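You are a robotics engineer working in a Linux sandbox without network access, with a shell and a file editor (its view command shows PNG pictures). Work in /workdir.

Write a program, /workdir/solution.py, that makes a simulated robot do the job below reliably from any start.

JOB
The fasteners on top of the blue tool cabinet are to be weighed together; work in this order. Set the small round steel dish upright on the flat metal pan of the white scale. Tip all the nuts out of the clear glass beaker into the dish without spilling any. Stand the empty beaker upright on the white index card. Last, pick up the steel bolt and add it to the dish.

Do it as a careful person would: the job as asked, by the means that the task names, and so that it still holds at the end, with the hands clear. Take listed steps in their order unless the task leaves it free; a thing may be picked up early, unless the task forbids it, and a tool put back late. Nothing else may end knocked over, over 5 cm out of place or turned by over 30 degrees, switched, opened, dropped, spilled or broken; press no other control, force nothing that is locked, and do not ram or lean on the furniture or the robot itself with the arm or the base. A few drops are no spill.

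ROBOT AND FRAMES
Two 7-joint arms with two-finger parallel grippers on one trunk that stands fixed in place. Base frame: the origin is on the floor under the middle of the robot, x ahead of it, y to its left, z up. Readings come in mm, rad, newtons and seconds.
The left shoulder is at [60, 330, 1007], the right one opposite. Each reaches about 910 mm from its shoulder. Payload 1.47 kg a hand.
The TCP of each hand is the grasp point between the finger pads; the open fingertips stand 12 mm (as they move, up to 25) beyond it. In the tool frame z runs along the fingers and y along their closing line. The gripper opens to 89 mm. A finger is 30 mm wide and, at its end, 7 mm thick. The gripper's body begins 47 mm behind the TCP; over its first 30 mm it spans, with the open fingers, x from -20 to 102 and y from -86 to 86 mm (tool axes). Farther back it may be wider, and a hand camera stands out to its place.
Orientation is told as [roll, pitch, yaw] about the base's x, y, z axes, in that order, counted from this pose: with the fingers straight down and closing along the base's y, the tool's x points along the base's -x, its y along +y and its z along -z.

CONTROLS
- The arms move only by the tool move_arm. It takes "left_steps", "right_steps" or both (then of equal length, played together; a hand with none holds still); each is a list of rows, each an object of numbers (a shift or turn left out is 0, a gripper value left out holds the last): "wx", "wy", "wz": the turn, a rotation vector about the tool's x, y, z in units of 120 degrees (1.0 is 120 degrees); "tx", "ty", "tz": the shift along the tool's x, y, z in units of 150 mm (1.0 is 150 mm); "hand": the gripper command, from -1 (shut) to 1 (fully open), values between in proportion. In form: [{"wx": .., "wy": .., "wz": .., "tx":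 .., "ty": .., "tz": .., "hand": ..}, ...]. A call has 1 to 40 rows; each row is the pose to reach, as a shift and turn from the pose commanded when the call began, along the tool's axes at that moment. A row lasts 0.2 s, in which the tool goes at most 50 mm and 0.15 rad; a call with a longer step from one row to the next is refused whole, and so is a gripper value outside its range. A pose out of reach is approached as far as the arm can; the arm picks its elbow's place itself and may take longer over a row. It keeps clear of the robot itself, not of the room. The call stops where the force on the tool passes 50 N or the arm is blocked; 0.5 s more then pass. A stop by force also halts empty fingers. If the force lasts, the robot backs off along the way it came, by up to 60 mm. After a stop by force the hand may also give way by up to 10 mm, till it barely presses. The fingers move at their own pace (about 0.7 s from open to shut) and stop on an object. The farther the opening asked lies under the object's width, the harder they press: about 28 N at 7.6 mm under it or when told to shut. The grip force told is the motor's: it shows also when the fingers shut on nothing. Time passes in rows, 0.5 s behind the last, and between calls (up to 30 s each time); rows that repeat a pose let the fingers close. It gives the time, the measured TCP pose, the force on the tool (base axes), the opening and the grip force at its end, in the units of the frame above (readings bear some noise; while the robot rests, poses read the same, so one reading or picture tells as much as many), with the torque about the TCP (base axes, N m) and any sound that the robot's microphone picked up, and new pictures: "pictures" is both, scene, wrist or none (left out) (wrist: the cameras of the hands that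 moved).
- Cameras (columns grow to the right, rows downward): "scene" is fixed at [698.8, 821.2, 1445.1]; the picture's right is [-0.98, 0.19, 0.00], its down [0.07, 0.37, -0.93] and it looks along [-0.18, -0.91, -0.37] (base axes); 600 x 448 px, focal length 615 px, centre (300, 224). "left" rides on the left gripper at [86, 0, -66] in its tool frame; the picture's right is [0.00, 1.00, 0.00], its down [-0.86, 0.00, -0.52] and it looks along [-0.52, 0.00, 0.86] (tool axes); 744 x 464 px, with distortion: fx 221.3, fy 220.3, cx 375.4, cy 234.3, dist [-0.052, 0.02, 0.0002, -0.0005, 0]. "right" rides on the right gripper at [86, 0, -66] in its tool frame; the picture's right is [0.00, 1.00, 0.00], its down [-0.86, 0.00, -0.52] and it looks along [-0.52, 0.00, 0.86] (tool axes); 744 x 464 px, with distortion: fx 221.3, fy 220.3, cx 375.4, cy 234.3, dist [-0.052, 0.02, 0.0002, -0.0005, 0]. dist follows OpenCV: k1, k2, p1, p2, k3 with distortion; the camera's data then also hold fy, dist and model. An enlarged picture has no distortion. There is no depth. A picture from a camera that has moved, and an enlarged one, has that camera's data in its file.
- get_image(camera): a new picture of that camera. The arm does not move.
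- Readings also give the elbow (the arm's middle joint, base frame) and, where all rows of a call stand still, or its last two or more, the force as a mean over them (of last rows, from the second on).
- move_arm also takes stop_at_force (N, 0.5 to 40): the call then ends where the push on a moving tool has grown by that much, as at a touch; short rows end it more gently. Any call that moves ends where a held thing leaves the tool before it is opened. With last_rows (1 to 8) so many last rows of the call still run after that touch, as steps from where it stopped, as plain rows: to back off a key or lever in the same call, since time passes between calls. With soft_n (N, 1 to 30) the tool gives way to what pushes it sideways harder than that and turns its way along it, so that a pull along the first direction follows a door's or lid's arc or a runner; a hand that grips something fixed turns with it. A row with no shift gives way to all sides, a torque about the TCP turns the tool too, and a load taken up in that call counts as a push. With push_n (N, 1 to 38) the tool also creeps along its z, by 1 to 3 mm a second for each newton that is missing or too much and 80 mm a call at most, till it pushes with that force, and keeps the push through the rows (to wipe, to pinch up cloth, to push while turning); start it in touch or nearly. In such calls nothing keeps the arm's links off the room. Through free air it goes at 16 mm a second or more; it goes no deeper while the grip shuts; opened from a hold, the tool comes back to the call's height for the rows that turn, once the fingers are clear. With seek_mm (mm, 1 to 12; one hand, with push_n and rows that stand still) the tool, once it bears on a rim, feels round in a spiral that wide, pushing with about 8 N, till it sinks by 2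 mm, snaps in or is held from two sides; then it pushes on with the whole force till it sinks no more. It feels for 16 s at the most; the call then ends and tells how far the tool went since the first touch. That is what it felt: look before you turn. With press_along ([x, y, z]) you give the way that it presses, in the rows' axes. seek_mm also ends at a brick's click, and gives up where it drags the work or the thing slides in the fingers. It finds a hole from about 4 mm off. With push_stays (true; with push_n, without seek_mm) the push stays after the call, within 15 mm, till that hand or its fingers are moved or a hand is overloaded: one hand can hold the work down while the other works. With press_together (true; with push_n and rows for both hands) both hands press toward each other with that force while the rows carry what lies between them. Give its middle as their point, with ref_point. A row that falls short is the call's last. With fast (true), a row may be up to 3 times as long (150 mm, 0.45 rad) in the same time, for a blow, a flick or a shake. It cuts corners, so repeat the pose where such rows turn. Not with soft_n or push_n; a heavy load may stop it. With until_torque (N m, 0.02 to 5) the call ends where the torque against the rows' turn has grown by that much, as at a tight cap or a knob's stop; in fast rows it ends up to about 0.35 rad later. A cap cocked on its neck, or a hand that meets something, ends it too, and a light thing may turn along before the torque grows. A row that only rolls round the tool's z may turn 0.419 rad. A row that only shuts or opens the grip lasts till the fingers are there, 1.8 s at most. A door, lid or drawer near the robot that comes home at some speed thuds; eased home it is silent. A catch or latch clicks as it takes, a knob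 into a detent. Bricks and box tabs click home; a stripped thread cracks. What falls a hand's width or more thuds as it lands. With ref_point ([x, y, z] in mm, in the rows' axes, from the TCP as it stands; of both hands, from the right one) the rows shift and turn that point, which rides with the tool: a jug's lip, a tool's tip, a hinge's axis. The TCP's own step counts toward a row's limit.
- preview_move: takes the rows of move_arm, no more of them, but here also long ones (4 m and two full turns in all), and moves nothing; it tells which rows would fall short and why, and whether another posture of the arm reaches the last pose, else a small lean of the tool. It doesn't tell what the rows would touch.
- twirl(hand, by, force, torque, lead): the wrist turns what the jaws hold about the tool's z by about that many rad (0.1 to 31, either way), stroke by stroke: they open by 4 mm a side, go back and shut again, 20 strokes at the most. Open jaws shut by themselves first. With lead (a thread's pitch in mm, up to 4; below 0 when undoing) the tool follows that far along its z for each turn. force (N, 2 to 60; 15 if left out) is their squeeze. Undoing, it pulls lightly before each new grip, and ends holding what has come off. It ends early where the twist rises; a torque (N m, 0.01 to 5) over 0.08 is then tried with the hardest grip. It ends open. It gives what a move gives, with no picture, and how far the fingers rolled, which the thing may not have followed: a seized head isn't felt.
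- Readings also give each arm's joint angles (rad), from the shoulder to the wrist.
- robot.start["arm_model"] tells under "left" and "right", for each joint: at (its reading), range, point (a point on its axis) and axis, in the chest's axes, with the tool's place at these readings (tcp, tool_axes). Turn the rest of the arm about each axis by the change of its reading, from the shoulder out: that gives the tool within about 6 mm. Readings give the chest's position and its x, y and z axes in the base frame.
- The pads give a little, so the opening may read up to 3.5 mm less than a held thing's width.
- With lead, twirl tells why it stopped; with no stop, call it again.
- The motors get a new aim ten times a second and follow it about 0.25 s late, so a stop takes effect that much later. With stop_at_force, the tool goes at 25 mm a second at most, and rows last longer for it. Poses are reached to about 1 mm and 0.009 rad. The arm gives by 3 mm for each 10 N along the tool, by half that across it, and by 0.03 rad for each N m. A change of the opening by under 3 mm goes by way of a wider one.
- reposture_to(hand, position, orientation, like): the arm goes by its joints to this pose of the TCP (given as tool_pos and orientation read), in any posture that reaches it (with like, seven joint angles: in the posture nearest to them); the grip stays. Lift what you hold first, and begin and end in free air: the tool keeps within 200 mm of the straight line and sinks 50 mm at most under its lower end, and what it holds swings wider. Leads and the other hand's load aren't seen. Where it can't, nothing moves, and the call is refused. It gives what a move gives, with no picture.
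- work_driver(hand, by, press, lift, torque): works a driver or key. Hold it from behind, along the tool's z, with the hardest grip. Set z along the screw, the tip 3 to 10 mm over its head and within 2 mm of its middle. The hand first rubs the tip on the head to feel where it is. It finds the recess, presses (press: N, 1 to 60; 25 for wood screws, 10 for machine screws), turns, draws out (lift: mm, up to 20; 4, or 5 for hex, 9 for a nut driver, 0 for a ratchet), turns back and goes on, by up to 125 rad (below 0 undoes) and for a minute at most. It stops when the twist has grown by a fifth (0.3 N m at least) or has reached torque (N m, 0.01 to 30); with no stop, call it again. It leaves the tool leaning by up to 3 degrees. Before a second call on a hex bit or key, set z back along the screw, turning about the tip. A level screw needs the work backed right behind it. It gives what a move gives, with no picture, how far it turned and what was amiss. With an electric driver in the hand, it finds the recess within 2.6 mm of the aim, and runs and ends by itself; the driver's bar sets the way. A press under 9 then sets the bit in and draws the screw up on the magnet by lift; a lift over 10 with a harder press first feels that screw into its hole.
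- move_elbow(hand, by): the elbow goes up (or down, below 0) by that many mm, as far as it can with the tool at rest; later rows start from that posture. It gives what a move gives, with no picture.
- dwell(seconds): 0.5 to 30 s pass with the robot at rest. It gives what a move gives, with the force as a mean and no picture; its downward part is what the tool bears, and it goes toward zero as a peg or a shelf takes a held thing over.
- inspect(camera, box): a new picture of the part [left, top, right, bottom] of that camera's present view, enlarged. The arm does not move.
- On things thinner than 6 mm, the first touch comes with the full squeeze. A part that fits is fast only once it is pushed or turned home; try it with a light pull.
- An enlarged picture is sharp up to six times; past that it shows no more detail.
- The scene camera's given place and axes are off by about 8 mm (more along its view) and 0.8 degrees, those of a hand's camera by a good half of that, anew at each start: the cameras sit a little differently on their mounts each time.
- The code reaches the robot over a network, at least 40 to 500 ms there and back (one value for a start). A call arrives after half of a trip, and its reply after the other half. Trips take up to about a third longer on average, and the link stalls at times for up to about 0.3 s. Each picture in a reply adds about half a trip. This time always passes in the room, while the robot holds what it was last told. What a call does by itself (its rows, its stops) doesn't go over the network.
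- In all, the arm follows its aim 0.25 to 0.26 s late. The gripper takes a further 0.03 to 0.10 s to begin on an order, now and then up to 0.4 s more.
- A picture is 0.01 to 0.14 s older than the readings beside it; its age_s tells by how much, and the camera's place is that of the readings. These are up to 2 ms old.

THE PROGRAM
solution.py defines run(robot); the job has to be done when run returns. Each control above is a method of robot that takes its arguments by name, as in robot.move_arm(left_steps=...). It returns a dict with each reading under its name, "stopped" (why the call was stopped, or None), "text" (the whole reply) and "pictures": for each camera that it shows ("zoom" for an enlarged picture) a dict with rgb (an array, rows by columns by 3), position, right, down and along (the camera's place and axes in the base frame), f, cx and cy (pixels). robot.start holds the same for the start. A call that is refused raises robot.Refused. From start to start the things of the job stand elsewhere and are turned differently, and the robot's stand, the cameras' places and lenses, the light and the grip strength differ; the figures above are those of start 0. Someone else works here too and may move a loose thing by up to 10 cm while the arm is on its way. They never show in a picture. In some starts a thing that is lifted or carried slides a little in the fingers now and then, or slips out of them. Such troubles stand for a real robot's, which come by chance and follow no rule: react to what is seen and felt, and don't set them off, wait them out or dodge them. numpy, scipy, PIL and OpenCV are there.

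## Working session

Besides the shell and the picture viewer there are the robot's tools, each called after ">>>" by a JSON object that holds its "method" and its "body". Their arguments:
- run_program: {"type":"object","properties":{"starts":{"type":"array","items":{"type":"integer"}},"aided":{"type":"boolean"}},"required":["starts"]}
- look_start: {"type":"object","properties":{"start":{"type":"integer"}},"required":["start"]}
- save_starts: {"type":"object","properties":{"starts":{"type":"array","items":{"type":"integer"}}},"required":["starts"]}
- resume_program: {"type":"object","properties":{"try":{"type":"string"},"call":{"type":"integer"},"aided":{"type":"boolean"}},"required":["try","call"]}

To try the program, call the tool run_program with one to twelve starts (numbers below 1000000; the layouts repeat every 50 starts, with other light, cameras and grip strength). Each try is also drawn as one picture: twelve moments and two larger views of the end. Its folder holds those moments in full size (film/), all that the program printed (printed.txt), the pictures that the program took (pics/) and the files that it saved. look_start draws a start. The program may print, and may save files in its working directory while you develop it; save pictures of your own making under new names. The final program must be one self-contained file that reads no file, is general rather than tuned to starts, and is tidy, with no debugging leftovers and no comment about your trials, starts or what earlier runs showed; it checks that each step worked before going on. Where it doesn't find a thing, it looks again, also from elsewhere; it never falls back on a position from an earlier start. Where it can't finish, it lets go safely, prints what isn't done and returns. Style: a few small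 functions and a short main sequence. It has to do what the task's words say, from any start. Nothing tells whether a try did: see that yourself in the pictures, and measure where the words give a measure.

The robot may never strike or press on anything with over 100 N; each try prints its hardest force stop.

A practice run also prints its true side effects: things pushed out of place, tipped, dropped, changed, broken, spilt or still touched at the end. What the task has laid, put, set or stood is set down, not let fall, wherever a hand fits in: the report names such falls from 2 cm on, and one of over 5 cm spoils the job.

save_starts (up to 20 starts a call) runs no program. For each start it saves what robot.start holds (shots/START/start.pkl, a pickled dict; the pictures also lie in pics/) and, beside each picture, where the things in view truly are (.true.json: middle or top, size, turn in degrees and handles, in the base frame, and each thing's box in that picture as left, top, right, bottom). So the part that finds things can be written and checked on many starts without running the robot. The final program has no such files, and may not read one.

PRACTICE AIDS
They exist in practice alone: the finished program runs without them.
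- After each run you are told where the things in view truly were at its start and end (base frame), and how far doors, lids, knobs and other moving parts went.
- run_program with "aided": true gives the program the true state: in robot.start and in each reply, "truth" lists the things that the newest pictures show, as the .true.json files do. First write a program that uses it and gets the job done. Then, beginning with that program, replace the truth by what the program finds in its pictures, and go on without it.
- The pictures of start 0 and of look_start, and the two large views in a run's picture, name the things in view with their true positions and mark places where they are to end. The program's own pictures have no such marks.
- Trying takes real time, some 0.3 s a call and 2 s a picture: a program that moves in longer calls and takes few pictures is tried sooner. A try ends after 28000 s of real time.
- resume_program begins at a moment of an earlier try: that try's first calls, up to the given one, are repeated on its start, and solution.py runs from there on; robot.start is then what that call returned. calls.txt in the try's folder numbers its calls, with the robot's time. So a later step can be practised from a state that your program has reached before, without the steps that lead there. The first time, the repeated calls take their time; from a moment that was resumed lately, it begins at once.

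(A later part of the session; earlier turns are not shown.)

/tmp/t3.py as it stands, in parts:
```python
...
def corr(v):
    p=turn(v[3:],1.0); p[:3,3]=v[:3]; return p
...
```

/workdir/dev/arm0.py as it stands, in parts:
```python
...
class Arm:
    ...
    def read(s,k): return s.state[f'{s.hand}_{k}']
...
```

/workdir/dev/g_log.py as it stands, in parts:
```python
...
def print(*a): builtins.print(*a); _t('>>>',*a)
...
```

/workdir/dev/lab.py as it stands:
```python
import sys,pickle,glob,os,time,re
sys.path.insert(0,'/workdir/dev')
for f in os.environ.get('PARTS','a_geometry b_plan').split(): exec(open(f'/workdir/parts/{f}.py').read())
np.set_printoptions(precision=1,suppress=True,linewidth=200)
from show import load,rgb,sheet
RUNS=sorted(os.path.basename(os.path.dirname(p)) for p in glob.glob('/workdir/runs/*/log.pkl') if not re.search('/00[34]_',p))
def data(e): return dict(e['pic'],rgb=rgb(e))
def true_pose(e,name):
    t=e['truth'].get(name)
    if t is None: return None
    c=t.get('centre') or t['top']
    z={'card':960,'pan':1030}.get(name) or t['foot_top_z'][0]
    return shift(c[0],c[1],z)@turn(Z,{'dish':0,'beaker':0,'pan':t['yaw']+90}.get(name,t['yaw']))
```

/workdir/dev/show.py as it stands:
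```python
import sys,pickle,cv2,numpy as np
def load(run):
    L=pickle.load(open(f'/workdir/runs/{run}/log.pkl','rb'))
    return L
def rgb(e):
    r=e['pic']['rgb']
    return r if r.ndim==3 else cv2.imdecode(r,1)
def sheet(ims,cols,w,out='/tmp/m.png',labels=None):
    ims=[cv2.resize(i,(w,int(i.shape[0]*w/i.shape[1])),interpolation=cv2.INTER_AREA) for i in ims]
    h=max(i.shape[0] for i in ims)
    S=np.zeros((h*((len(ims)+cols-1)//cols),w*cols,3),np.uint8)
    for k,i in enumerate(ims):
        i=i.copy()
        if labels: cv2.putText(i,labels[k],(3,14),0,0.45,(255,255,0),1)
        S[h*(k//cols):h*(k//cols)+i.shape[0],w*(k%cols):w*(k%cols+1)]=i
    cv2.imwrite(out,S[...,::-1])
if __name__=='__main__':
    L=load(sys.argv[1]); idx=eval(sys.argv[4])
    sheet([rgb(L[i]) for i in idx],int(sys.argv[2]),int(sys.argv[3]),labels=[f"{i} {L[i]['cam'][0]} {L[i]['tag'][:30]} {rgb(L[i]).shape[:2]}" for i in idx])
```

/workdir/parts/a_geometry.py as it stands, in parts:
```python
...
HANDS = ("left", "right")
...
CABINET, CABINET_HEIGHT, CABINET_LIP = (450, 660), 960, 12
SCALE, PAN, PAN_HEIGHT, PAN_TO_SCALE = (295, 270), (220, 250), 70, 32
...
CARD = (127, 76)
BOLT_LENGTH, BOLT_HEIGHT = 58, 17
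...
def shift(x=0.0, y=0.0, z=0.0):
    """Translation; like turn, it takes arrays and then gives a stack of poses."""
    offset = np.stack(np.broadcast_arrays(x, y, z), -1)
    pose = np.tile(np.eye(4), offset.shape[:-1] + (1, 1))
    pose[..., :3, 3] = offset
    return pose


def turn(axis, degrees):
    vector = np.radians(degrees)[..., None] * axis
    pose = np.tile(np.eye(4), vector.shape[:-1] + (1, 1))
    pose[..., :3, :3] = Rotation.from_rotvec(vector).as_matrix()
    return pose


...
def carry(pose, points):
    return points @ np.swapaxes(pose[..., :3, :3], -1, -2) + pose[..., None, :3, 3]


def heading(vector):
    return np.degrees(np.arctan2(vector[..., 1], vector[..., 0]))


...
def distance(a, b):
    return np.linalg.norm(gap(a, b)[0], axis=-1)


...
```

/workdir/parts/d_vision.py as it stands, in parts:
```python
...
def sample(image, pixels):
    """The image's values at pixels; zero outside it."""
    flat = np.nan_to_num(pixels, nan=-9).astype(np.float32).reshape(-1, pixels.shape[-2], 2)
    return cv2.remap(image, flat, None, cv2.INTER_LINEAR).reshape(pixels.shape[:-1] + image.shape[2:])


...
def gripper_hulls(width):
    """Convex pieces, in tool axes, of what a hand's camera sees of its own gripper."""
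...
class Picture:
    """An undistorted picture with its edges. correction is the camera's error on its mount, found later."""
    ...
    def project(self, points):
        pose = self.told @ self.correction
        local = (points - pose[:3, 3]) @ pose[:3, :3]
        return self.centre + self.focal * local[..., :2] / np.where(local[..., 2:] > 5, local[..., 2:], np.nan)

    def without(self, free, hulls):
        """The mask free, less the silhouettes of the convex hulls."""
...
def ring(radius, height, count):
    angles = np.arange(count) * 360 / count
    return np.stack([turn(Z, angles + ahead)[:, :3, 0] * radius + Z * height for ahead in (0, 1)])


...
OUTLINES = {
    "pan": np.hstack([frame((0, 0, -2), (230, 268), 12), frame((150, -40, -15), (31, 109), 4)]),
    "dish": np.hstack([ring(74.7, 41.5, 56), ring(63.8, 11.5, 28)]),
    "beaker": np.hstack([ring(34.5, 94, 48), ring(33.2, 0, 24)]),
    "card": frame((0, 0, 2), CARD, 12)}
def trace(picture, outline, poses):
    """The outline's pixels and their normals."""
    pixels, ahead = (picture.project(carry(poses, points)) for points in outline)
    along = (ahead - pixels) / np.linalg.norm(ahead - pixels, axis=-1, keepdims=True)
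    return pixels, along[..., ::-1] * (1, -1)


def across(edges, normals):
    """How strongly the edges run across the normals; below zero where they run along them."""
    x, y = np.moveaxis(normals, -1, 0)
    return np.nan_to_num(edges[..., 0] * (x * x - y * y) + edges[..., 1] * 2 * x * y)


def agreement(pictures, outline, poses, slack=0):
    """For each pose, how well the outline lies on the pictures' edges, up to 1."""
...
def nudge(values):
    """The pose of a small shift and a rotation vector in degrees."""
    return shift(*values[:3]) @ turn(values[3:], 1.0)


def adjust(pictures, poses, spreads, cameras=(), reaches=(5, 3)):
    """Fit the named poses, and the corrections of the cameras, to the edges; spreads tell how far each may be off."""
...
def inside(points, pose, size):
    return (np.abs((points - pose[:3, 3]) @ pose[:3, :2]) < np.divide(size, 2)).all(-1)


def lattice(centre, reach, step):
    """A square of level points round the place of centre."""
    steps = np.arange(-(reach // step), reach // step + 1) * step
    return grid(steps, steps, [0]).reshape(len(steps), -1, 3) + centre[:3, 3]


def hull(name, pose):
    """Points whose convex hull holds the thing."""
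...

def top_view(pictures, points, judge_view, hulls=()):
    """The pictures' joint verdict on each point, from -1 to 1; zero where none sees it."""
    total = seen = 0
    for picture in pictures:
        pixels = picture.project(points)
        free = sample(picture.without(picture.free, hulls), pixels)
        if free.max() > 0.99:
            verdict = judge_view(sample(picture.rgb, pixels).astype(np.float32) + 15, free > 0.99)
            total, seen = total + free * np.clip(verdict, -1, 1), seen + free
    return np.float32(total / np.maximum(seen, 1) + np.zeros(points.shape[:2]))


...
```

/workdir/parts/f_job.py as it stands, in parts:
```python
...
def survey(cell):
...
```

View /tmp/m.png

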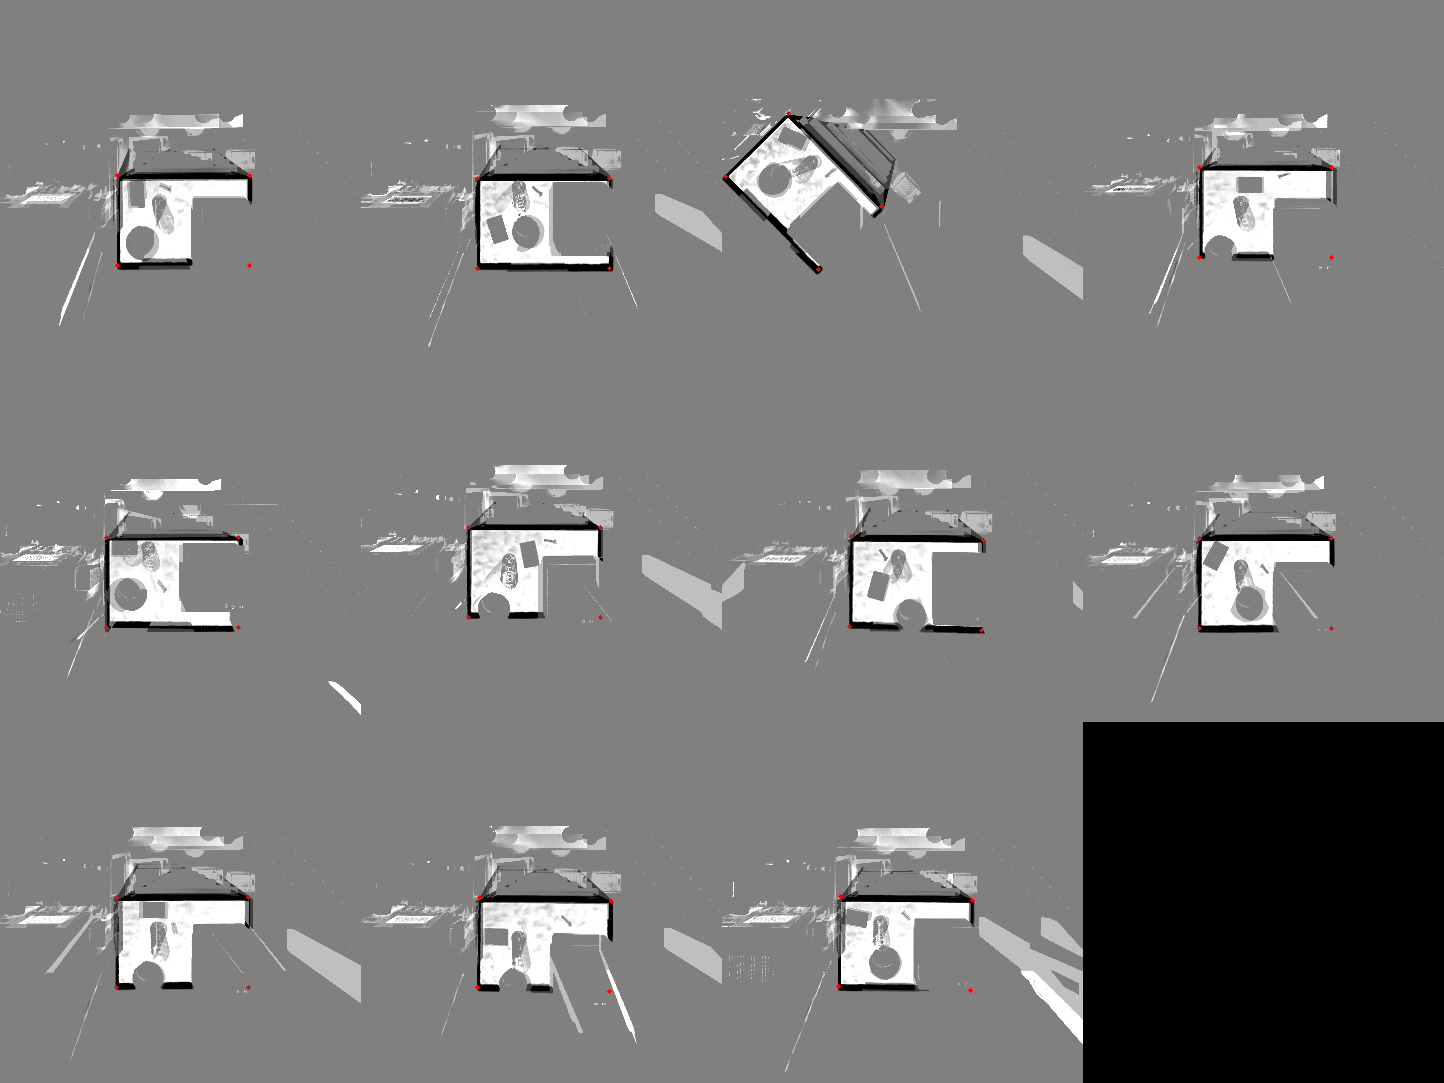

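```bash
cd /workdir && python3 - <<'EOF'
s=open('parts/d_vision.py').read()
s=s[:s.index('def top_view')]
s+='''def top_view(pictures, points, judge_view, hulls, wanted):
    """The pictures' joint verdict on each wanted point, from -1 to 1; zero where none sees it."""
    total = seen = np.zeros(points.shape[:2], np.float32)
    for picture in pictures:
        pixels = picture.project(points)
        free = (sample(picture.without(picture.free, hulls), pixels) > 0.99) & wanted
        if free.any():
            verdict = judge_view(np.log(sample(picture.rgb, pixels) + np.float32(15)), free)
            total, seen = total + free * np.clip(verdict, -1, 1), seen + free
    return total / np.maximum(seen, 1)


def mat_not_rim(light, free):
    colour = light[..., 2] - light[..., 0]
    blue = np.clip((colour - np.median(colour[free]) - 0.1) / 0.2, 0, 1)
    dark = np.clip((np.percentile(light[free], 70) - 0.6 - light.mean(-1)) / 0.3, 0, 1)
    return (1 - blue) * dark - blue


def lighter_than_mat(by):
    return lambda light, free: (light.mean(-1) - np.percentile(light.mean(-1)[free], 20) - by) / 0.2


Patch = namedtuple("Patch", "size border height step judge_view")
PATCHES = {
    "cabinet": Patch(np.subtract(CABINET, 20), 10, CABINET_LIP, 6, mat_not_rim),
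    "pan": Patch((290, 262), 20, 50, 5, lighter_than_mat(0.5)),
    "card": Patch(CARD, 8, 2, 3, lighter_than_mat(0.8)),
    "bolt": Patch((BOLT_LENGTH, 11), 7, 6, 2, lighter_than_mat(0.45))}


def best_patch(field, points, patch, yaws):
    """The score and pose of the rectangle that best holds the field's high values, with low ones along its border."""
    step = points[1, 0, 0] - points[0, 0, 0]
    local, best = lattice(np.eye(4), np.hypot(*patch.size) / 2 + 1.5 * patch.border, step), (-1, None)
    for yaw in yaws:
        beyond = (np.abs(local @ turn(Z, yaw)[:3, :2]) - np.divide(patch.size, 2)).max(-1)
        core, wide = (np.clip(0.5 - (beyond - margin) / step, 0, 1) for margin in (0, patch.border))
        kernel = (core / core.sum() - (wide - core) / (wide - core).sum()) / 2
        scores = cv2.filter2D(field, -1, kernel, borderType=cv2.BORDER_CONSTANT)
        peak = np.unravel_index(scores.argmax(), scores.shape)
        if scores[peak] > best[0]:
            best = scores[peak], shift(*points[peak]) @ turn(Z, yaw)
    return best


def find_patch(patch, pictures, near, reach, hulls=(), cabinet=None):
    """Look for the patch on the level of near, coarsely and then finely."""
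    radius = np.hypot(*patch.size) / 2 + patch.border
    yaw_step, pose = np.degrees(2 * patch.step / radius), near @ shift(z=patch.height)
    for step, yaws in ((patch.step, np.arange(0, 180, yaw_step)), (patch.step / 2, np.linspace(-1, 1, 9) * yaw_step)):
        points = lattice(pose, reach + radius, step)
        wanted = cabinet is None or inside(points, cabinet, np.subtract(CABINET, 22))
        field = top_view(pictures, points, patch.judge_view, hulls, wanted)
        score, pose = best_patch(field, points, patch, heading(pose[:3, 0]) + yaws)
        reach = 10 * patch.step
    return score, pose @ shift(z=-patch.height)


def find_ring(outline, pictures, poses):
    """The best of the poses for the outline."""
    chunks = np.array_split(poses, len(poses) // 4000 + 1)
    scores = np.concatenate([agreement(pictures, outline, chunk, 1.5) for chunk in chunks])
    return scores, poses[scores.argmax()]
'''
open('parts/d_vision.py','w').write(s)
EOF
cat > /tmp/t7.py <<'EOF'
import os; os.environ['PARTS']='a_geometry b_plan d_vision'
exec(open('/workdir/dev/lab.py').read())
C0=pickle.load(open('/workdir/dev/corr.pkl','rb'))
def err(a,b): return (a[:2,3]-b[:2,3])
OUT={}
for run in RUNS:
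    L=load(run); C={h:np.eye(4) for h in HANDS}
    def pic(e): return Picture(data(e),C[e['cam']],[carry(e['tool'],h) for h in gripper_hulls(e['w'])])
    t=time.time()
    sc,cab=find_patch(PATCHES['cabinet'],[pic(e) for e in L[:2]],shift(400,0,960),500)
    if cab[:2,0]@cab[:2,3]<0: cab=cab@turn(Z,180)
    E=[e for e in L if e['tag'].startswith('survey/views')]; ps=[pic(e) for e in E]; e=E[-1]
    sc2,cab2=find_patch(PATCHES['cabinet'],ps,cab,30)
    print(run,'cab %.2f'%sc,cab[:2,3],'%.2f'%sc2,cab2[:2,3],'%.1f t=%.1f'%(heading(cab2[:3,0]),time.time()-t)); cab=cab2; W={}
    t=time.time(); sc,P=find_patch(PATCHES['pan'],ps,cab,250,(),cab)
    cand=np.array([P@turn(Z,a)@shift(-PAN_TO_SCALE+dx,dy,PAN_HEIGHT) for a in (0,90,180,270) for dx in range(-24,25,4) for dy in range(-24,25,4)])
    A=agreement(ps,OUTLINES['pan'],cand,1.5); W['pan']=cand[A.argmax()]
    print('  pan %.2f'%sc,np.round(A.reshape(4,-1).max(1),2).tolist(),np.unravel_index(A.argmax(),(4,13,13))[1:],err(W['pan'],true_pose(e,'pan')),'%.1f t=%.1f'%(heading(W['pan'][:3,0]),time.time()-t))
    for n in ('dish','beaker'):
        t=time.time(); pts=lattice(cab,400,5).reshape(-1,3); pts=pts[inside(pts,cab,np.subtract(CABINET,60))]
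        A,W[n]=find_ring(OUTLINES[n][:,::2],ps,shift(*pts.T)); far=np.linalg.norm(pts-W[n][:3,3],axis=1)>20
        print('  ',n,'%.2f 2nd %.2f'%(A.max(),A[far].max()),err(W[n],true_pose(e,n)),'t=%.1f'%(time.time()-t))
    t=time.time(); sc,W['card']=find_patch(PATCHES['card'],ps,cab,330,[hull(n,W[n]) for n in('pan','dish')],cab)
    print('   card %.2f'%sc,err(W['card'],true_pose(e,'card')),'t=%.1f'%(time.time()-t))
    t=time.time(); FLAT=(5,5,1,0.01,0.01,2)
    W=adjust(ps,W,{n:FLAT for n in W},list(C.values()),(6,4,3))
    print('   adj',[(n,np.round(W[n][:3,3]-true_pose(e,n)[:3,3],1).tolist(),round(float(agreement(ps,OUTLINES[n],W[n][None])[0]),2)) for n in W],'t=%.1f'%(time.time()-t))
    print('      ',[(C[h][:3,3],C[h][:3,3]-C0[run,h][:3,3]) for h in HANDS])
    t=time.time(); sc,B=find_patch(PATCHES['bolt'],ps,cab,350,[hull(n,W[n]) for n in W],cab)
    print('   bolt %.2f'%sc,err(B,true_pose(e,'bolt')),'yaw %.1f'%((heading(B[:3,0])-e['truth']['bolt']['yaw']+90)%180-90),'t=%.1f'%(time.time()-t))
    W['bolt']=B; W['cabinet']=cab; OUT[run]=(W,C)
pickle.dump(OUT,open('/workdir/dev/survey.pkl','wb'))
EOF
OMP_NUM_THREADS=1 python3 /tmp/t7.py 2>&1 | sed 's/np.int64//g;s/array//g'
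```

```text
005_start0 cab 0.51 [649.  18.] 0.51 [667.  12.] 0.0 t=5.3
  pan 0.56 [0.78, 0.44, 0.41, 0.3] ((6), (10)) [ 0.5 -4.5] 0.0 t=1.2
   dish 0.82 2nd 0.47 [ 6. -6.] t=1.0
   beaker 0.40 2nd 0.20 [ 0. -1.] t=0.8
   card 0.79 [ 3. -6.] t=1.7
   adj [('pan', [-1.0, -1.7, -3.9], 0.87), ('dish', [0.1, 2.4, -1.2], 0.86), ('beaker', [1.4, 2.9, -1.2], 0.48), ('card', [2.0, 2.6, 1.3], 0.94)] t=1.8
       [(([ 0. , -0.5,  3.7]), ([ 0.5, -1.6,  4.1])), (([-4.2, -7.7,  6.7]), ([-1.1, -2.5,  3.8]))]
   bolt 0.79 [ 2. -1.] yaw 0.5 t=1.2
005_start2 cab 0.56 [664.  12.] 0.49 [661.  18.] 0.0 t=4.9
  pan 0.52 [0.32, 0.24, 0.12, 0.61] ((0), (6)) [-2.5  2.6] 0.4 t=1.2
   dish 0.83 2nd 0.54 [-4. -2.] t=0.7
   beaker 0.41 2nd 0.22 [1. 0.] t=0.6
   card 0.75 [-5.5  0. ] t=1.6
   adj [('pan', [-0.4, -0.5, -0.9], 0.86), ('dish', [-0.5, 0.2, 0.5], 0.92), ('beaker', [0.3, 2.6, -0.6], 0.51), ('card', [-0.6, 1.2, 1.3], 0.99)] t=2.5
       [(([ 3.6, -2. ,  4.5]), ([ 1.1, -0.7,  1.7])), (([ 1.7, -4.1, -5. ]), ([ 1.5, -0.5,  1.8]))]
   bolt 0.75 [ 0. -1.] yaw 1.8 t=1.2
005_start7 cab 0.57 [ 505. -495.] 0.48 [ 517. -486.] -45.3 t=4.4
  pan 0.68 [0.73, 0.56, 0.35, 0.33] ((5), (10)) [-1.5  3.5] -45.9 t=1.2
   dish 0.81 2nd 0.48 [-1.  7.] t=0.7
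   beaker 0.42 2nd 0.18 [0. 4.] t=0.6
   card 0.81 [0.5 4. ] t=1.6
   adj [('pan', [-0.5, -1.2, -2.7], 0.9), ('dish', [0.7, 2.7, -0.2], 0.87), ('beaker', [2.6, 2.1, -0.4], 0.53), ('card', [1.9, 1.9, 1.1], 0.98)] t=2.3
       [(([-2.9,  0. , -2.7]), ([-2.2, -2.5,  3.3])), (([-1.5, -2.6,  5.8]), ([-3.9, -2. ,  4. ]))]
   bolt 0.77 [ 1. -2.] yaw 0.5 t=1.2
006_start10 cab 0.50 [613.  12.] 0.39 [613.  15.] 0.0 t=4.6
  pan 0.46 [0.49, 0.31, 0.29, 0.56] ((12), (6)) [-2.5 -2.3] -1.6 t=1.2
   dish 0.67 2nd 0.40 [-8.  2.] t=0.8
   beaker 0.39 2nd 0.16 [-2. -3.] t=0.7
   card 0.86 [-1.5 -2. ] t=1.7
   adj [('pan', [-0.7, -1.5, -2.0], 0.9), ('dish', [-2.5, 1.4, 0.2], 0.79), ('beaker', [-1.2, 3.5, -0.3], 0.52), ('card', [0.5, 1.1, 0.9], 0.99)] t=2.0
       [(([ 2.2, -2. ,  8.6]), ([-0.1, -0.7,  4.1])), (([-3.7, -5.6, -6.9]), ([-0.8, -1.3,  2.3]))]
   bolt 0.76 [0. 0.] yaw 0.1 t=1.2
006_start11 cab 0.53 [658. -39.] 0.46 [667. -39.] 0.0 t=4.6
  pan 0.53 [0.34, 0.28, 0.18, 0.64] ((1), (8)) [5.  4.2] -0.2 t=1.3
   dish 0.85 2nd 0.48 [ 4. -3.] t=0.8
   beaker 0.47 2nd 0.15 [2. 3.] t=0.7
   card 0.63 [ 4.5 -2. ] t=1.7
   adj [('pan', [-0.6, -0.6, -0.8], 0.87), ('dish', [0.4, 0.2, -0.1], 0.89), ('beaker', [0.7, -0.2, -1.6], 0.61), ('card', [1.1, 0.2, 0.8], 0.91)] t=2.5
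       [(([ 3.9, -4.9,  8.3]), ([-0.3, -0.2,  1.1])), (([1.9, 2.2, 2.6]), ([0.8, 0.1, 0.9]))]
   bolt 0.69 [ 2. -1.] yaw -0.2 t=1.2
006_start3 cab 0.51 [604. -36.] 0.35 [619. -21.] 0.4 t=4.6
  pan 0.44 [0.49, 0.34, 0.26, 0.64] ((12), (5)) [3.9 5.2] -1.1 t=1.2
   dish 0.74 2nd 0.42 [6. 5.] t=0.8
   beaker 0.44 2nd 0.15 [7. 6.] t=0.7
   card 0.84 [5.5 5.5] t=1.7
   adj [('pan', [-0.9, -1.2, -0.9], 0.89), ('dish', [-1.2, 1.1, 0.1], 0.83), ('beaker', [0.1, 3.7, -0.2], 0.56), ('card', [-0.1, 0.2, 1.0], 0.97)] t=2.8
       [(([ 2.4,  3.5, -3.8]), ([ 0.9, -0.7,  3.1])), (([ 0.6, -1. ,  6.9]), ([-1.6, -1. ,  1.6]))]
   bolt 0.74 [1. 1.] yaw 0.6 t=1.2
006_start4 cab 0.55 [661.  69.] 0.46 [661.  63.] -0.5 t=4.6
  pan 0.59 [0.65, 0.42, 0.34, 0.32] ((6), (11)) [-1.6 -5.1] 0.1 t=1.2
   dish 0.83 2nd 0.49 [-8. -3.] t=0.8
   beaker 0.39 2nd 0.18 [-2.  2.] t=0.7
   card 0.76 [-4.5 -2.5] t=1.7
   adj [('pan', [-0.9, -1.7, -1.0], 0.87), ('dish', [-1.6, 0.1, 0.2], 0.89), ('beaker', [1.0, 1.8, -1.9], 0.48), ('card', [-0.4, 1.7, 2.1], 0.99)] t=2.6
       [(([-1. , -4. ,  3.6]), ([ 1.3, -2. ,  2.8])), (([ 1.7, -2.3, -7.8]), ([ 0. , -1.8,  3.5]))]
   bolt 0.71 [ 1. -1.] yaw 3.3 t=1.2
006_start5 cab 0.56 [661.   9.] 0.45 [667.  21.] 0.0 t=4.5
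  pan 0.49 [0.48, 0.37, 0.32, 0.74] ((12), (7)) [4.6 7.6] -0.9 t=1.2
   dish 0.85 2nd 0.52 [4. 1.] t=0.7
   beaker 0.41 2nd 0.19 [5. 3.] t=0.6
   card 0.77 [2. 2.] t=1.6
   adj [('pan', [-2.5, -0.6, -2.3], 0.89), ('dish', [-2.6, 1.3, -0.3], 0.9), ('beaker', [-1.7, 4.7, -0.1], 0.51), ('card', [-1.1, 3.0, 0.9], 0.98)] t=1.8
       [(([0.7, 3.6, 6.4]), ([0. , 1.9, 4.3])), (([-0.8,  6.1,  7.6]), ([-3. ,  1.1,  3.8]))]
   bolt 0.70 [-1.  1.] yaw 1.2 t=1.2
006_start6 cab 0.49 [652.   9.] 0.40 [667.  15.] 0.4 t=4.4
  pan 0.50 [0.46, 0.27, 0.32, 0.6] ((12), (5)) [ 0.5 -3.9] -0.5 t=1.2
   dish 0.66 2nd 0.42 [4. 4.] t=0.7
   beaker 0.31 2nd 0.17 [6. 2.] t=0.6
   card 0.72 [ 3.  -6.5] t=1.6
   adj [('pan', [-1.1, -1.3, -1.5], 0.89), ('dish', [-2.4, 1.4, -0.1], 0.8), ('beaker', [-1.2, 3.4, -0.5], 0.58), ('card', [-0.2, 2.1, 0.7], 0.99)] t=1.9
       [(([0. , 4.2, 4.8]), ([0.4, 0.1, 4.5])), (([-0.1,  2.6,  7.1]), ([-2.7, -1. ,  3.1]))]
   bolt 0.70 [1. 1.] yaw 2.4 t=1.2
006_start8 cab 0.53 [661.  15.] 0.43 [664.  21.] -0.5 t=4.4
  pan 0.47 [0.34, 0.37, 0.69, 0.46] ((8), (11)) [-2.7  1.4] -1.0 t=1.2
   dish 0.78 2nd 0.44 [-6.  2.] t=0.7
   beaker 0.47 2nd 0.19 [-4.  8.] t=0.6
   card 0.86 [-5.  5.] t=1.6
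   adj [('pan', [-1.5, -1.4, -2.4], 0.89), ('dish', [-4.3, 2.4, -0.2], 0.83), ('beaker', [-2.1, 4.3, -0.1], 0.56), ('card', [-2.0, 4.1, 0.2], 0.93)] t=2.1
       [(([ 4.7, -2. ,  0.6]), ([-0.9,  1.2,  5.4])), (([ 1.7, -0.2, -2.8]), ([-5.2, -1.9,  5.9]))]
   bolt 0.73 [1. 1.] yaw 2.1 t=1.2
006_start9 cab 0.50 [655.  15.] 0.51 [661.  15.] -0.5 t=4.4
  pan 0.65 [0.65, 0.5, 0.36, 0.29] ((7), (9)) [-2.4 -2.7] -0.5 t=1.2
   dish 0.83 2nd 0.47 [-7.  1.] t=0.7
   beaker 0.42 2nd 0.18 [-2.  2.] t=0.6
   card 0.79 [-4.   2.5] t=1.6
   adj [('pan', [-1.3, -1.1, -2.4], 0.9), ('dish', [-1.3, 0.6, -0.6], 0.92), ('beaker', [-0.3, 3.1, 0.1], 0.52), ('card', [-0.1, 1.7, 0.5], 0.93)] t=1.9
       [(([-1.1,  0.3, -3.3]), ([ 0.7, -0.4,  2.9])), (([-0.3, -1.3,  0.9]), ([-1.9,  0.3,  2.9]))]
   bolt 0.67 [0. 0.] yaw 0.3 t=1.2
```

```bash
cd /workdir && cat > /tmp/t8.py <<'EOF'
import os; os.environ['PARTS']='a_geometry b_plan d_vision'
exec(open('/workdir/dev/lab.py').read())
from itertools import combinations
C0=pickle.load(open('/workdir/dev/corr.pkl','rb')); SV=pickle.load(open('/workdir/dev/survey.pkl','rb'))
def calibrate(pictures,cameras):
    sift=cv2.SIFT_create(1500,contrastThreshold=0.01,enable_precise_upscale=True); feats=[]
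    for p in pictures:
        k,d=sift.detectAndCompute(cv2.cvtColor(p.rgb,cv2.COLOR_RGB2GRAY),np.uint8(p.free))
        uv=np.array([x.pt for x in k]); feats.append((np.c_[(uv-p.centre)/p.focal,np.ones(len(uv))],np.sqrt(d/d.sum(1,keepdims=True)),np.array([x.size for x in k])))
    pairs=[]
    for (a,(ra,da,sa)),(b,(rb,db,sb)) in combinations(zip(pictures,feats),2):
        if distance(a.told,b.told)<40: continue
        m=np.array([(x.queryIdx,x.trainIdx) for x,y in cv2.BFMatcher().knnMatch(da,db,2) if x.distance<0.75*y.distance]).reshape(-1,2).astype(int)
        pairs.append([a,b,ra[m[:,0]],rb[m[:,1]]])
    def miss(a,b,ra,rb):
        rel=np.linalg.inv(a.told@a.correction)@b.told@b.correction
        E=np.cross(rel[:3,3],rel[:3,:3].T).T
        la,lb=rb@E.T,ra@E
        return (ra*la).sum(1)/np.sqrt((la[:,:2]**2).sum(1)/a.focal**2+(lb[:,:2]**2).sum(1)/b.focal**2)
    def res(v,kept):
        for c,row in zip(cameras,v.reshape(-1,6)*CAMERA_SPREAD): c[:]=nudge(row)
        return np.concatenate([v*0.3]+[miss(*p) for p in kept])
    v=np.zeros(6*len(cameras))
    for lim in (12,2,1):
        res(v,[]); kept=[(a,b,ra[g],rb[g]) for a,b,ra,rb in pairs for g in [np.abs(miss(a,b,ra,rb))<lim]]
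        r=least_squares(res,v,args=(kept,),loss='soft_l1',f_scale=0.3); v=r.x
    res(v,[]); return len(r.fun),np.median(np.abs(r.fun))
def six(c): return np.r_[c[:3,3],Rotation.from_matrix(c[:3,:3]).as_rotvec(True)*10]
if __name__=='__main__':
  OUT={}
  for run in RUNS:
    L=load(run); R=[]
    for sel in (lambda e:e['tag'].startswith('survey'),lambda e:True):
        C={h:np.eye(4) for h in HANDS}; t=time.time()
        ps=[Picture(data(e),C[e['cam']],[carry(e['tool'],h) for h in gripper_hulls(e['w'])]) for e in L[:40] if sel(e) and not e['tag'].startswith('pour_nuts/look')]
        n=calibrate(ps,list(C.values())); R.append((C,n,time.time()-t))
    print(run,'n %d med %.2f'%R[0][1],'n %d med %.2f'%R[1][1],'t %.1f'%R[0][2])
    for h in HANDS: print('   all',six(R[1][0][h]),'survey-all',six(R[0][0][h])-six(R[1][0][h]),'edges-all',six(SV[run][1][h])-six(R[1][0][h]))
    OUT[run]=(R[0][0],R[1][0])
  pickle.dump(OUT,open('/workdir/dev/sift.pkl','wb'))
EOF
OMP_NUM_THREADS=1 timeout 570 python3 /tmp/t8.py 2>&1
```

```text
005_start0 n 988 med 0.21 n 3793 med 0.26 t 8.5
   all [ 0.3  2.1 -1.  -4.5 -3.1  1. ] survey-all [ 0.   0.6 -2.1  0.   0.2 -0.3] edges-all [-0.3 -2.5  4.7 -0.5  1.5 -1.8]
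   all [-4.3 -4.   2.3 -1.9  0.3  2.3] survey-all [ 0.1  0.7 -2.7  0.2 -0.1 -0.4] edges-all [ 0.2 -3.7  4.4 -2.6  0.9 -1.1]
005_start2 n 727 med 0.21 n 3861 med 0.23 t 4.0
   all [ 3.2 -1.2  4.3  0.3 -0.8  2. ] survey-all [ 1.2  0.2  2.4  0.7 -0.7  0. ] edges-all [ 0.4 -0.7  0.3 -1.2 -0.9 -0.5]
   all [ 0.8 -3.9 -6.  -0.6  0.8 -0.4] survey-all [ 0.7  1.2  3.   1.5 -0.2  0. ] edges-all [ 1.  -0.2  1.  -0.2 -1.2 -1. ]
005_start7 n 1135 med 0.24 n 6880 med 0.24 t 2.6
   all [-0.2  0.4 -7.7  0.9  3.9 -3.2] survey-all [-0.2 -0.1 -1.  -0.1  0.6  0.7] edges-all [-2.7 -0.4  5.   1.6  2.5  1.5]
   all [ 1.6 -1.1  1.2 -0.1  3.1 -1.2] survey-all [-0.1  0.7 -1.6  0.2  0.5  0.2] edges-all [-3.2 -1.4  4.7  0.2  4.   0.8]
006_start10 n 878 med 0.20 n 4098 med 0.31 t 2.6
   all [ 1.9 -2.6  5.6 -1.3 -4.1 -2. ] survey-all [ 0.   1.3 -3.3  1.1 -0.4  0.5] edges-all [ 0.3  0.6  3.   1.1 -0.2  1. ]
   all [-1.1 -5.1 -9.9 -2.7  0.8  1. ] survey-all [-1.1  1.3 -4.   1.1  1.3  0.5] edges-all [-2.6 -0.5  3.   0.2  2.1  1.5]
006_start11 n 840 med 0.21 n 5798 med 0.24 t 2.4
   all [ 3.8 -2.8  7.8 -1.  -0.7  1.6] survey-all [-0.5 -0.3 -1.8 -0.8  0.4 -1.4] edges-all [ 0.1 -2.1  0.5 -1.3  0.2 -0.9]
   all [ 0.3  2.2  2.5 -3.6 -3.  -2.4] survey-all [-0.3  0.3 -2.  -0.1  0.4 -1.4] edges-all [ 1.6 -0.   0.1 -0.6 -1.4 -1.5]
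006_start3 n 996 med 0.18 n 3885 med 0.23 t 2.5
   all [ 0.6  4.5 -6.1  0.5  7.3  0.2] survey-all [ 0.9 -0.6  0.2 -0.5 -0.5  0.2] edges-all [ 1.7 -0.9  2.3  0.5 -1.1 -1. ]
   all [-0.1  0.4  5.6 -6.   2.   2.3] survey-all [ 1.5  0.5  0.8  0.2 -0.8  0.4] edges-all [ 0.8 -1.4  1.3 -2.4  0.6 -0.5]
006_start4 n 934 med 0.22 n 3610 med 0.24 t 2.6
   all [-0.9 -3.   0.7 -0.5 -4.9 -3.6] survey-all [ 0.2  0.2  0.2  0.7 -0.4 -0.4] edges-all [-0.1 -1.   2.9  0.3  1.  -1.8]
   all [  1.4  -0.1 -11.5   0.5  -4.2  -3.8] survey-all [ 0.  -0.3 -0.3 -0.   0.1 -0.4] edges-all [ 0.3 -2.2  3.7 -1.6  0.6 -2.2]
006_start5 n 1024 med 0.19 n 3966 med 0.26 t 2.8
   all [0.3 2.9 4.2 2.7 5.3 2.5] survey-all [ 0.2  0.5  0.5  0.1  0.2 -0.3] edges-all [ 0.5  0.7  2.2  0.3 -0.3  0.2]
   all [ 0.9  7.   4.7  7.   2.8 -0.8] survey-all [-0.2 -0.2  0.8 -0.4 -0.  -0.2] edges-all [-1.7 -0.9  2.9 -0.9  1.1  0.9]
006_start6 n 1059 med 0.21 n 3957 med 0.30 t 2.6
   all [-1.2  3.6  0.6 -3.5 -3.6  2.3] survey-all [ 1.1 -0.5  1.1 -0.4 -0.7  0.3] edges-all [ 1.2  0.6  4.2  1.7 -0.7 -1. ]
   all [ 2.2  4.1  3.8 -2.3  2.9  3.6] survey-all [0.1 0.2 1.4 0.1 0.  0.7] edges-all [-2.4 -1.5  3.3 -0.9  2.5  0.4]
006_start8 n 783 med 0.26 n 2625 med 0.29 t 2.6
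   all [ 5.5 -2.2 -4.  -0.3 -3.7 -3.8] survey-all [-0.9  0.7 -1.6  0.1  0.7 -0.8] edges-all [-0.8  0.2  4.6  0.6  1.   2.2]
   all [ 5.1  1.6 -8.1  4.2 -3.9 -5.8] survey-all [-0.9  0.1 -1.5 -0.2  0.8 -0.9] edges-all [-3.4 -1.8  5.3 -2.   2.5  2.8]
006_start9 n 704 med 0.22 n 4020 med 0.25 t 2.4
   all [-1.7  1.2 -4.8  1.9 -4.8 -4.4] survey-all [ 0.4  0.1  1.3  0.2 -0.2 -0.3] edges-all [ 0.6 -0.9  1.5  0.  -0.4  0.2]
   all [ 0.7 -0.7 -0.7 -0.4  1.2 -4.7] survey-all [ 0.1  0.8  1.6  0.9 -0.1 -0.6] edges-all [-1.1 -0.6  1.6 -0.3  2.   1. ]
```

```bash
cd /workdir && cat > /tmp/t9.py <<'EOF'
import os; os.environ['PARTS']='a_geometry b_plan d_vision'
exec(open('/workdir/dev/lab.py').read())
SF=pickle.load(open('/workdir/dev/sift.pkl','rb'))
def pic(run,e): return Picture(data(e),SF[run][1][e['cam']],[carry(e['tool'],h) for h in gripper_hulls(e['w'])])
CAB={'005_start7':shift(518,-490,960)@turn(Z,-45),'006_start10':shift(612,20,960),'006_start11':shift(662,-30,960),'006_start3':shift(612,-30,960),'006_start4':shift(662,70,960)}
def line(axis,c,a,b,n=12):
    t=np.linspace(a,b,n); P=np.zeros((2,n,3)); P[:,:,axis]=c; P[0,:,1-axis]=t; P[1,:,1-axis]=t+1; return P
G={'pan-x':('pan',0,-115,-110,110,0),'pan+x':('pan',0,115,-110,110,0),'pan-y':('pan',1,-134,-100,100,0),'pan+y':('pan',1,134,-100,100,0),
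'lcd-x':('pan',0,134,-90,10,-15),'lcd+x':('pan',0,166,-90,10,-15),'lcd-y':('pan',1,-95,138,162,-15),'lcd+y':('pan',1,14,138,162,-15),'body+x':('pan',0,178,-110,110,-15),'body-y':('pan',1,-128,125,170,-15),'body+y':('pan',1,128,125,170,-15),
'cab-x':('cab',0,-225,-300,300,12),'cab+x':('cab',0,225,-300,300,12),'cab-y':('cab',1,-330,-200,200,12),'cab+y':('cab',1,330,-200,200,12)}
S={}; ds=np.arange(-14,14.1,1); zs=np.arange(-14,8.1,1)
grids={'dishfloor':(np.arange(58,70,.5),np.arange(4,20,1.)),'dishrim':(np.arange(69,79,.5),np.arange(36,48,1.)),'bkrim':(np.arange(31,39,.5),np.arange(88,100,1.)),'bkbase':(np.arange(26,38,.5),np.arange(-6,12,1.))}
R={}
for run in RUNS:
  for e in load(run)[:36]:
    t=e['tag']
    if not t.startswith(('survey/views','set_dish_on_scale/check','add_bolt/check','add_bolt/look','pour_nuts/pick_up/check','set_dish_on_scale/pick_up/check')): continue
    p=pic(run,e)
    for g,(n,ax,c,a,b,z) in G.items():
        P=CAB.get(run,shift(662,20,960)) if n=='cab' else true_pose(e,'pan')
        if P is None: continue
        poses=np.array([P@shift(*(np.eye(3)[ax]*d+Z*(z+dz))) for d in ds for dz in zs]) if 0 else P@shift(*np.moveaxis(np.eye(3)[ax]*ds[:,None,None]+Z*(z+zs)[None,:,None],-1,0)).reshape(-1,4,4)
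        pixels,normals=trace(p,line(ax,c,a,b),poses); fr=sample(p.free,pixels)
        v=across(sample(p.edges,pixels),normals); v=np.sqrt(np.maximum(v,0))*fr
        S.setdefault(g,[]).append(v.mean(-1).reshape(len(ds),-1))
    for name in ('dish','beaker'):
        if name=='beaker' and not t.startswith(('survey','pour')): continue
        P=true_pose(e,name)
        if P is None: continue
        if name=='beaker': P=P@turn(Z,e['truth']['beaker']['yaw'])@shift(2)
        for g in (('dishfloor','dishrim') if name=='dish' else ('bkrim','bkbase')):
            rs,z2=grids[g]
            R.setdefault((g,t[:6]),[]).append(np.array([agreement([p],ring(r,0,48),P@shift(z=z2)) for r in rs]))
for g,A in S.items():
    A=np.mean(A,0); i,j=np.unravel_index(A.argmax(),A.shape); print(g,G[g][2]+ds[i],G[g][5]+zs[j],'%.1f'%A.max(),'at nominal z:',G[g][2]+ds[A[:,14].argmax()],'%.1f'%A[:,14].max())
for (g,kind),A in sorted(R.items()):
    A=np.mean(A,0); rs,zs=grids[g]
    w=np.maximum(A-0.9*A.max(),0); print(g,kind,'centroid %.1f %.1f'%((w.sum(1)*rs).sum()/w.sum(),(w.sum(0)*zs).sum()/w.sum()),'max %.2f'%A.max())
EOF
OMP_NUM_THREADS=1 timeout 570 python3 /tmp/t9.py 2>&1
```

```text
pan-x -115.0 -3.0 9.3 at nominal z: -114.0 8.6
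pan+x 114.0 -1.0 7.2 at nominal z: 113.0 7.1
pan-y -134.0 -3.0 13.8 at nominal z: -134.0 12.4
pan+y 134.0 -1.0 3.2 at nominal z: 133.0 3.1
lcd-x 120.0 -8.0 5.4 at nominal z: 124.0 4.0
lcd+x 177.0 -17.0 16.2 at nominal z: 175.0 15.6
lcd-y -95.0 -15.0 4.7 at nominal z: -95.0 4.7
lcd+y 15.0 -15.0 4.5 at nominal z: 15.0 4.5
body+x 177.0 -17.0 14.0 at nominal z: 176.0 13.5
body-y -130.0 -20.0 12.3 at nominal z: -129.0 9.7
body+y 128.0 -18.0 6.2 at nominal z: 126.0 5.7
cab-x -224.0 9.0 10.1 at nominal z: -223.0 9.5
cab+x 227.0 9.0 4.9 at nominal z: 224.0 4.7
cab-y -332.0 9.0 11.0 at nominal z: -330.0 10.1
cab+y 341.0 7.0 2.0 at nominal z: 330.0 2.0
bkbase pour_n centroid 33.1 -1.6 max 0.55
bkbase survey centroid 33.2 -1.2 max 0.60
bkrim pour_n centroid 34.3 93.8 max 0.65
bkrim survey centroid 34.7 94.0 max 0.50
dishfloor add_bo centroid 64.0 11.8 max 0.85
dishfloor pour_n centroid 63.7 11.6 max 0.22
dishfloor set_di centroid 63.0 13.2 max 0.82
dishfloor survey centroid 61.9 13.9 max 0.76
dishrim add_bo centroid 74.3 41.6 max 0.83
dishrim pour_n centroid 75.4 41.3 max 0.31
dishrim set_di centroid 74.6 42.1 max 0.82
dishrim survey centroid 75.6 40.9 max 0.87
```

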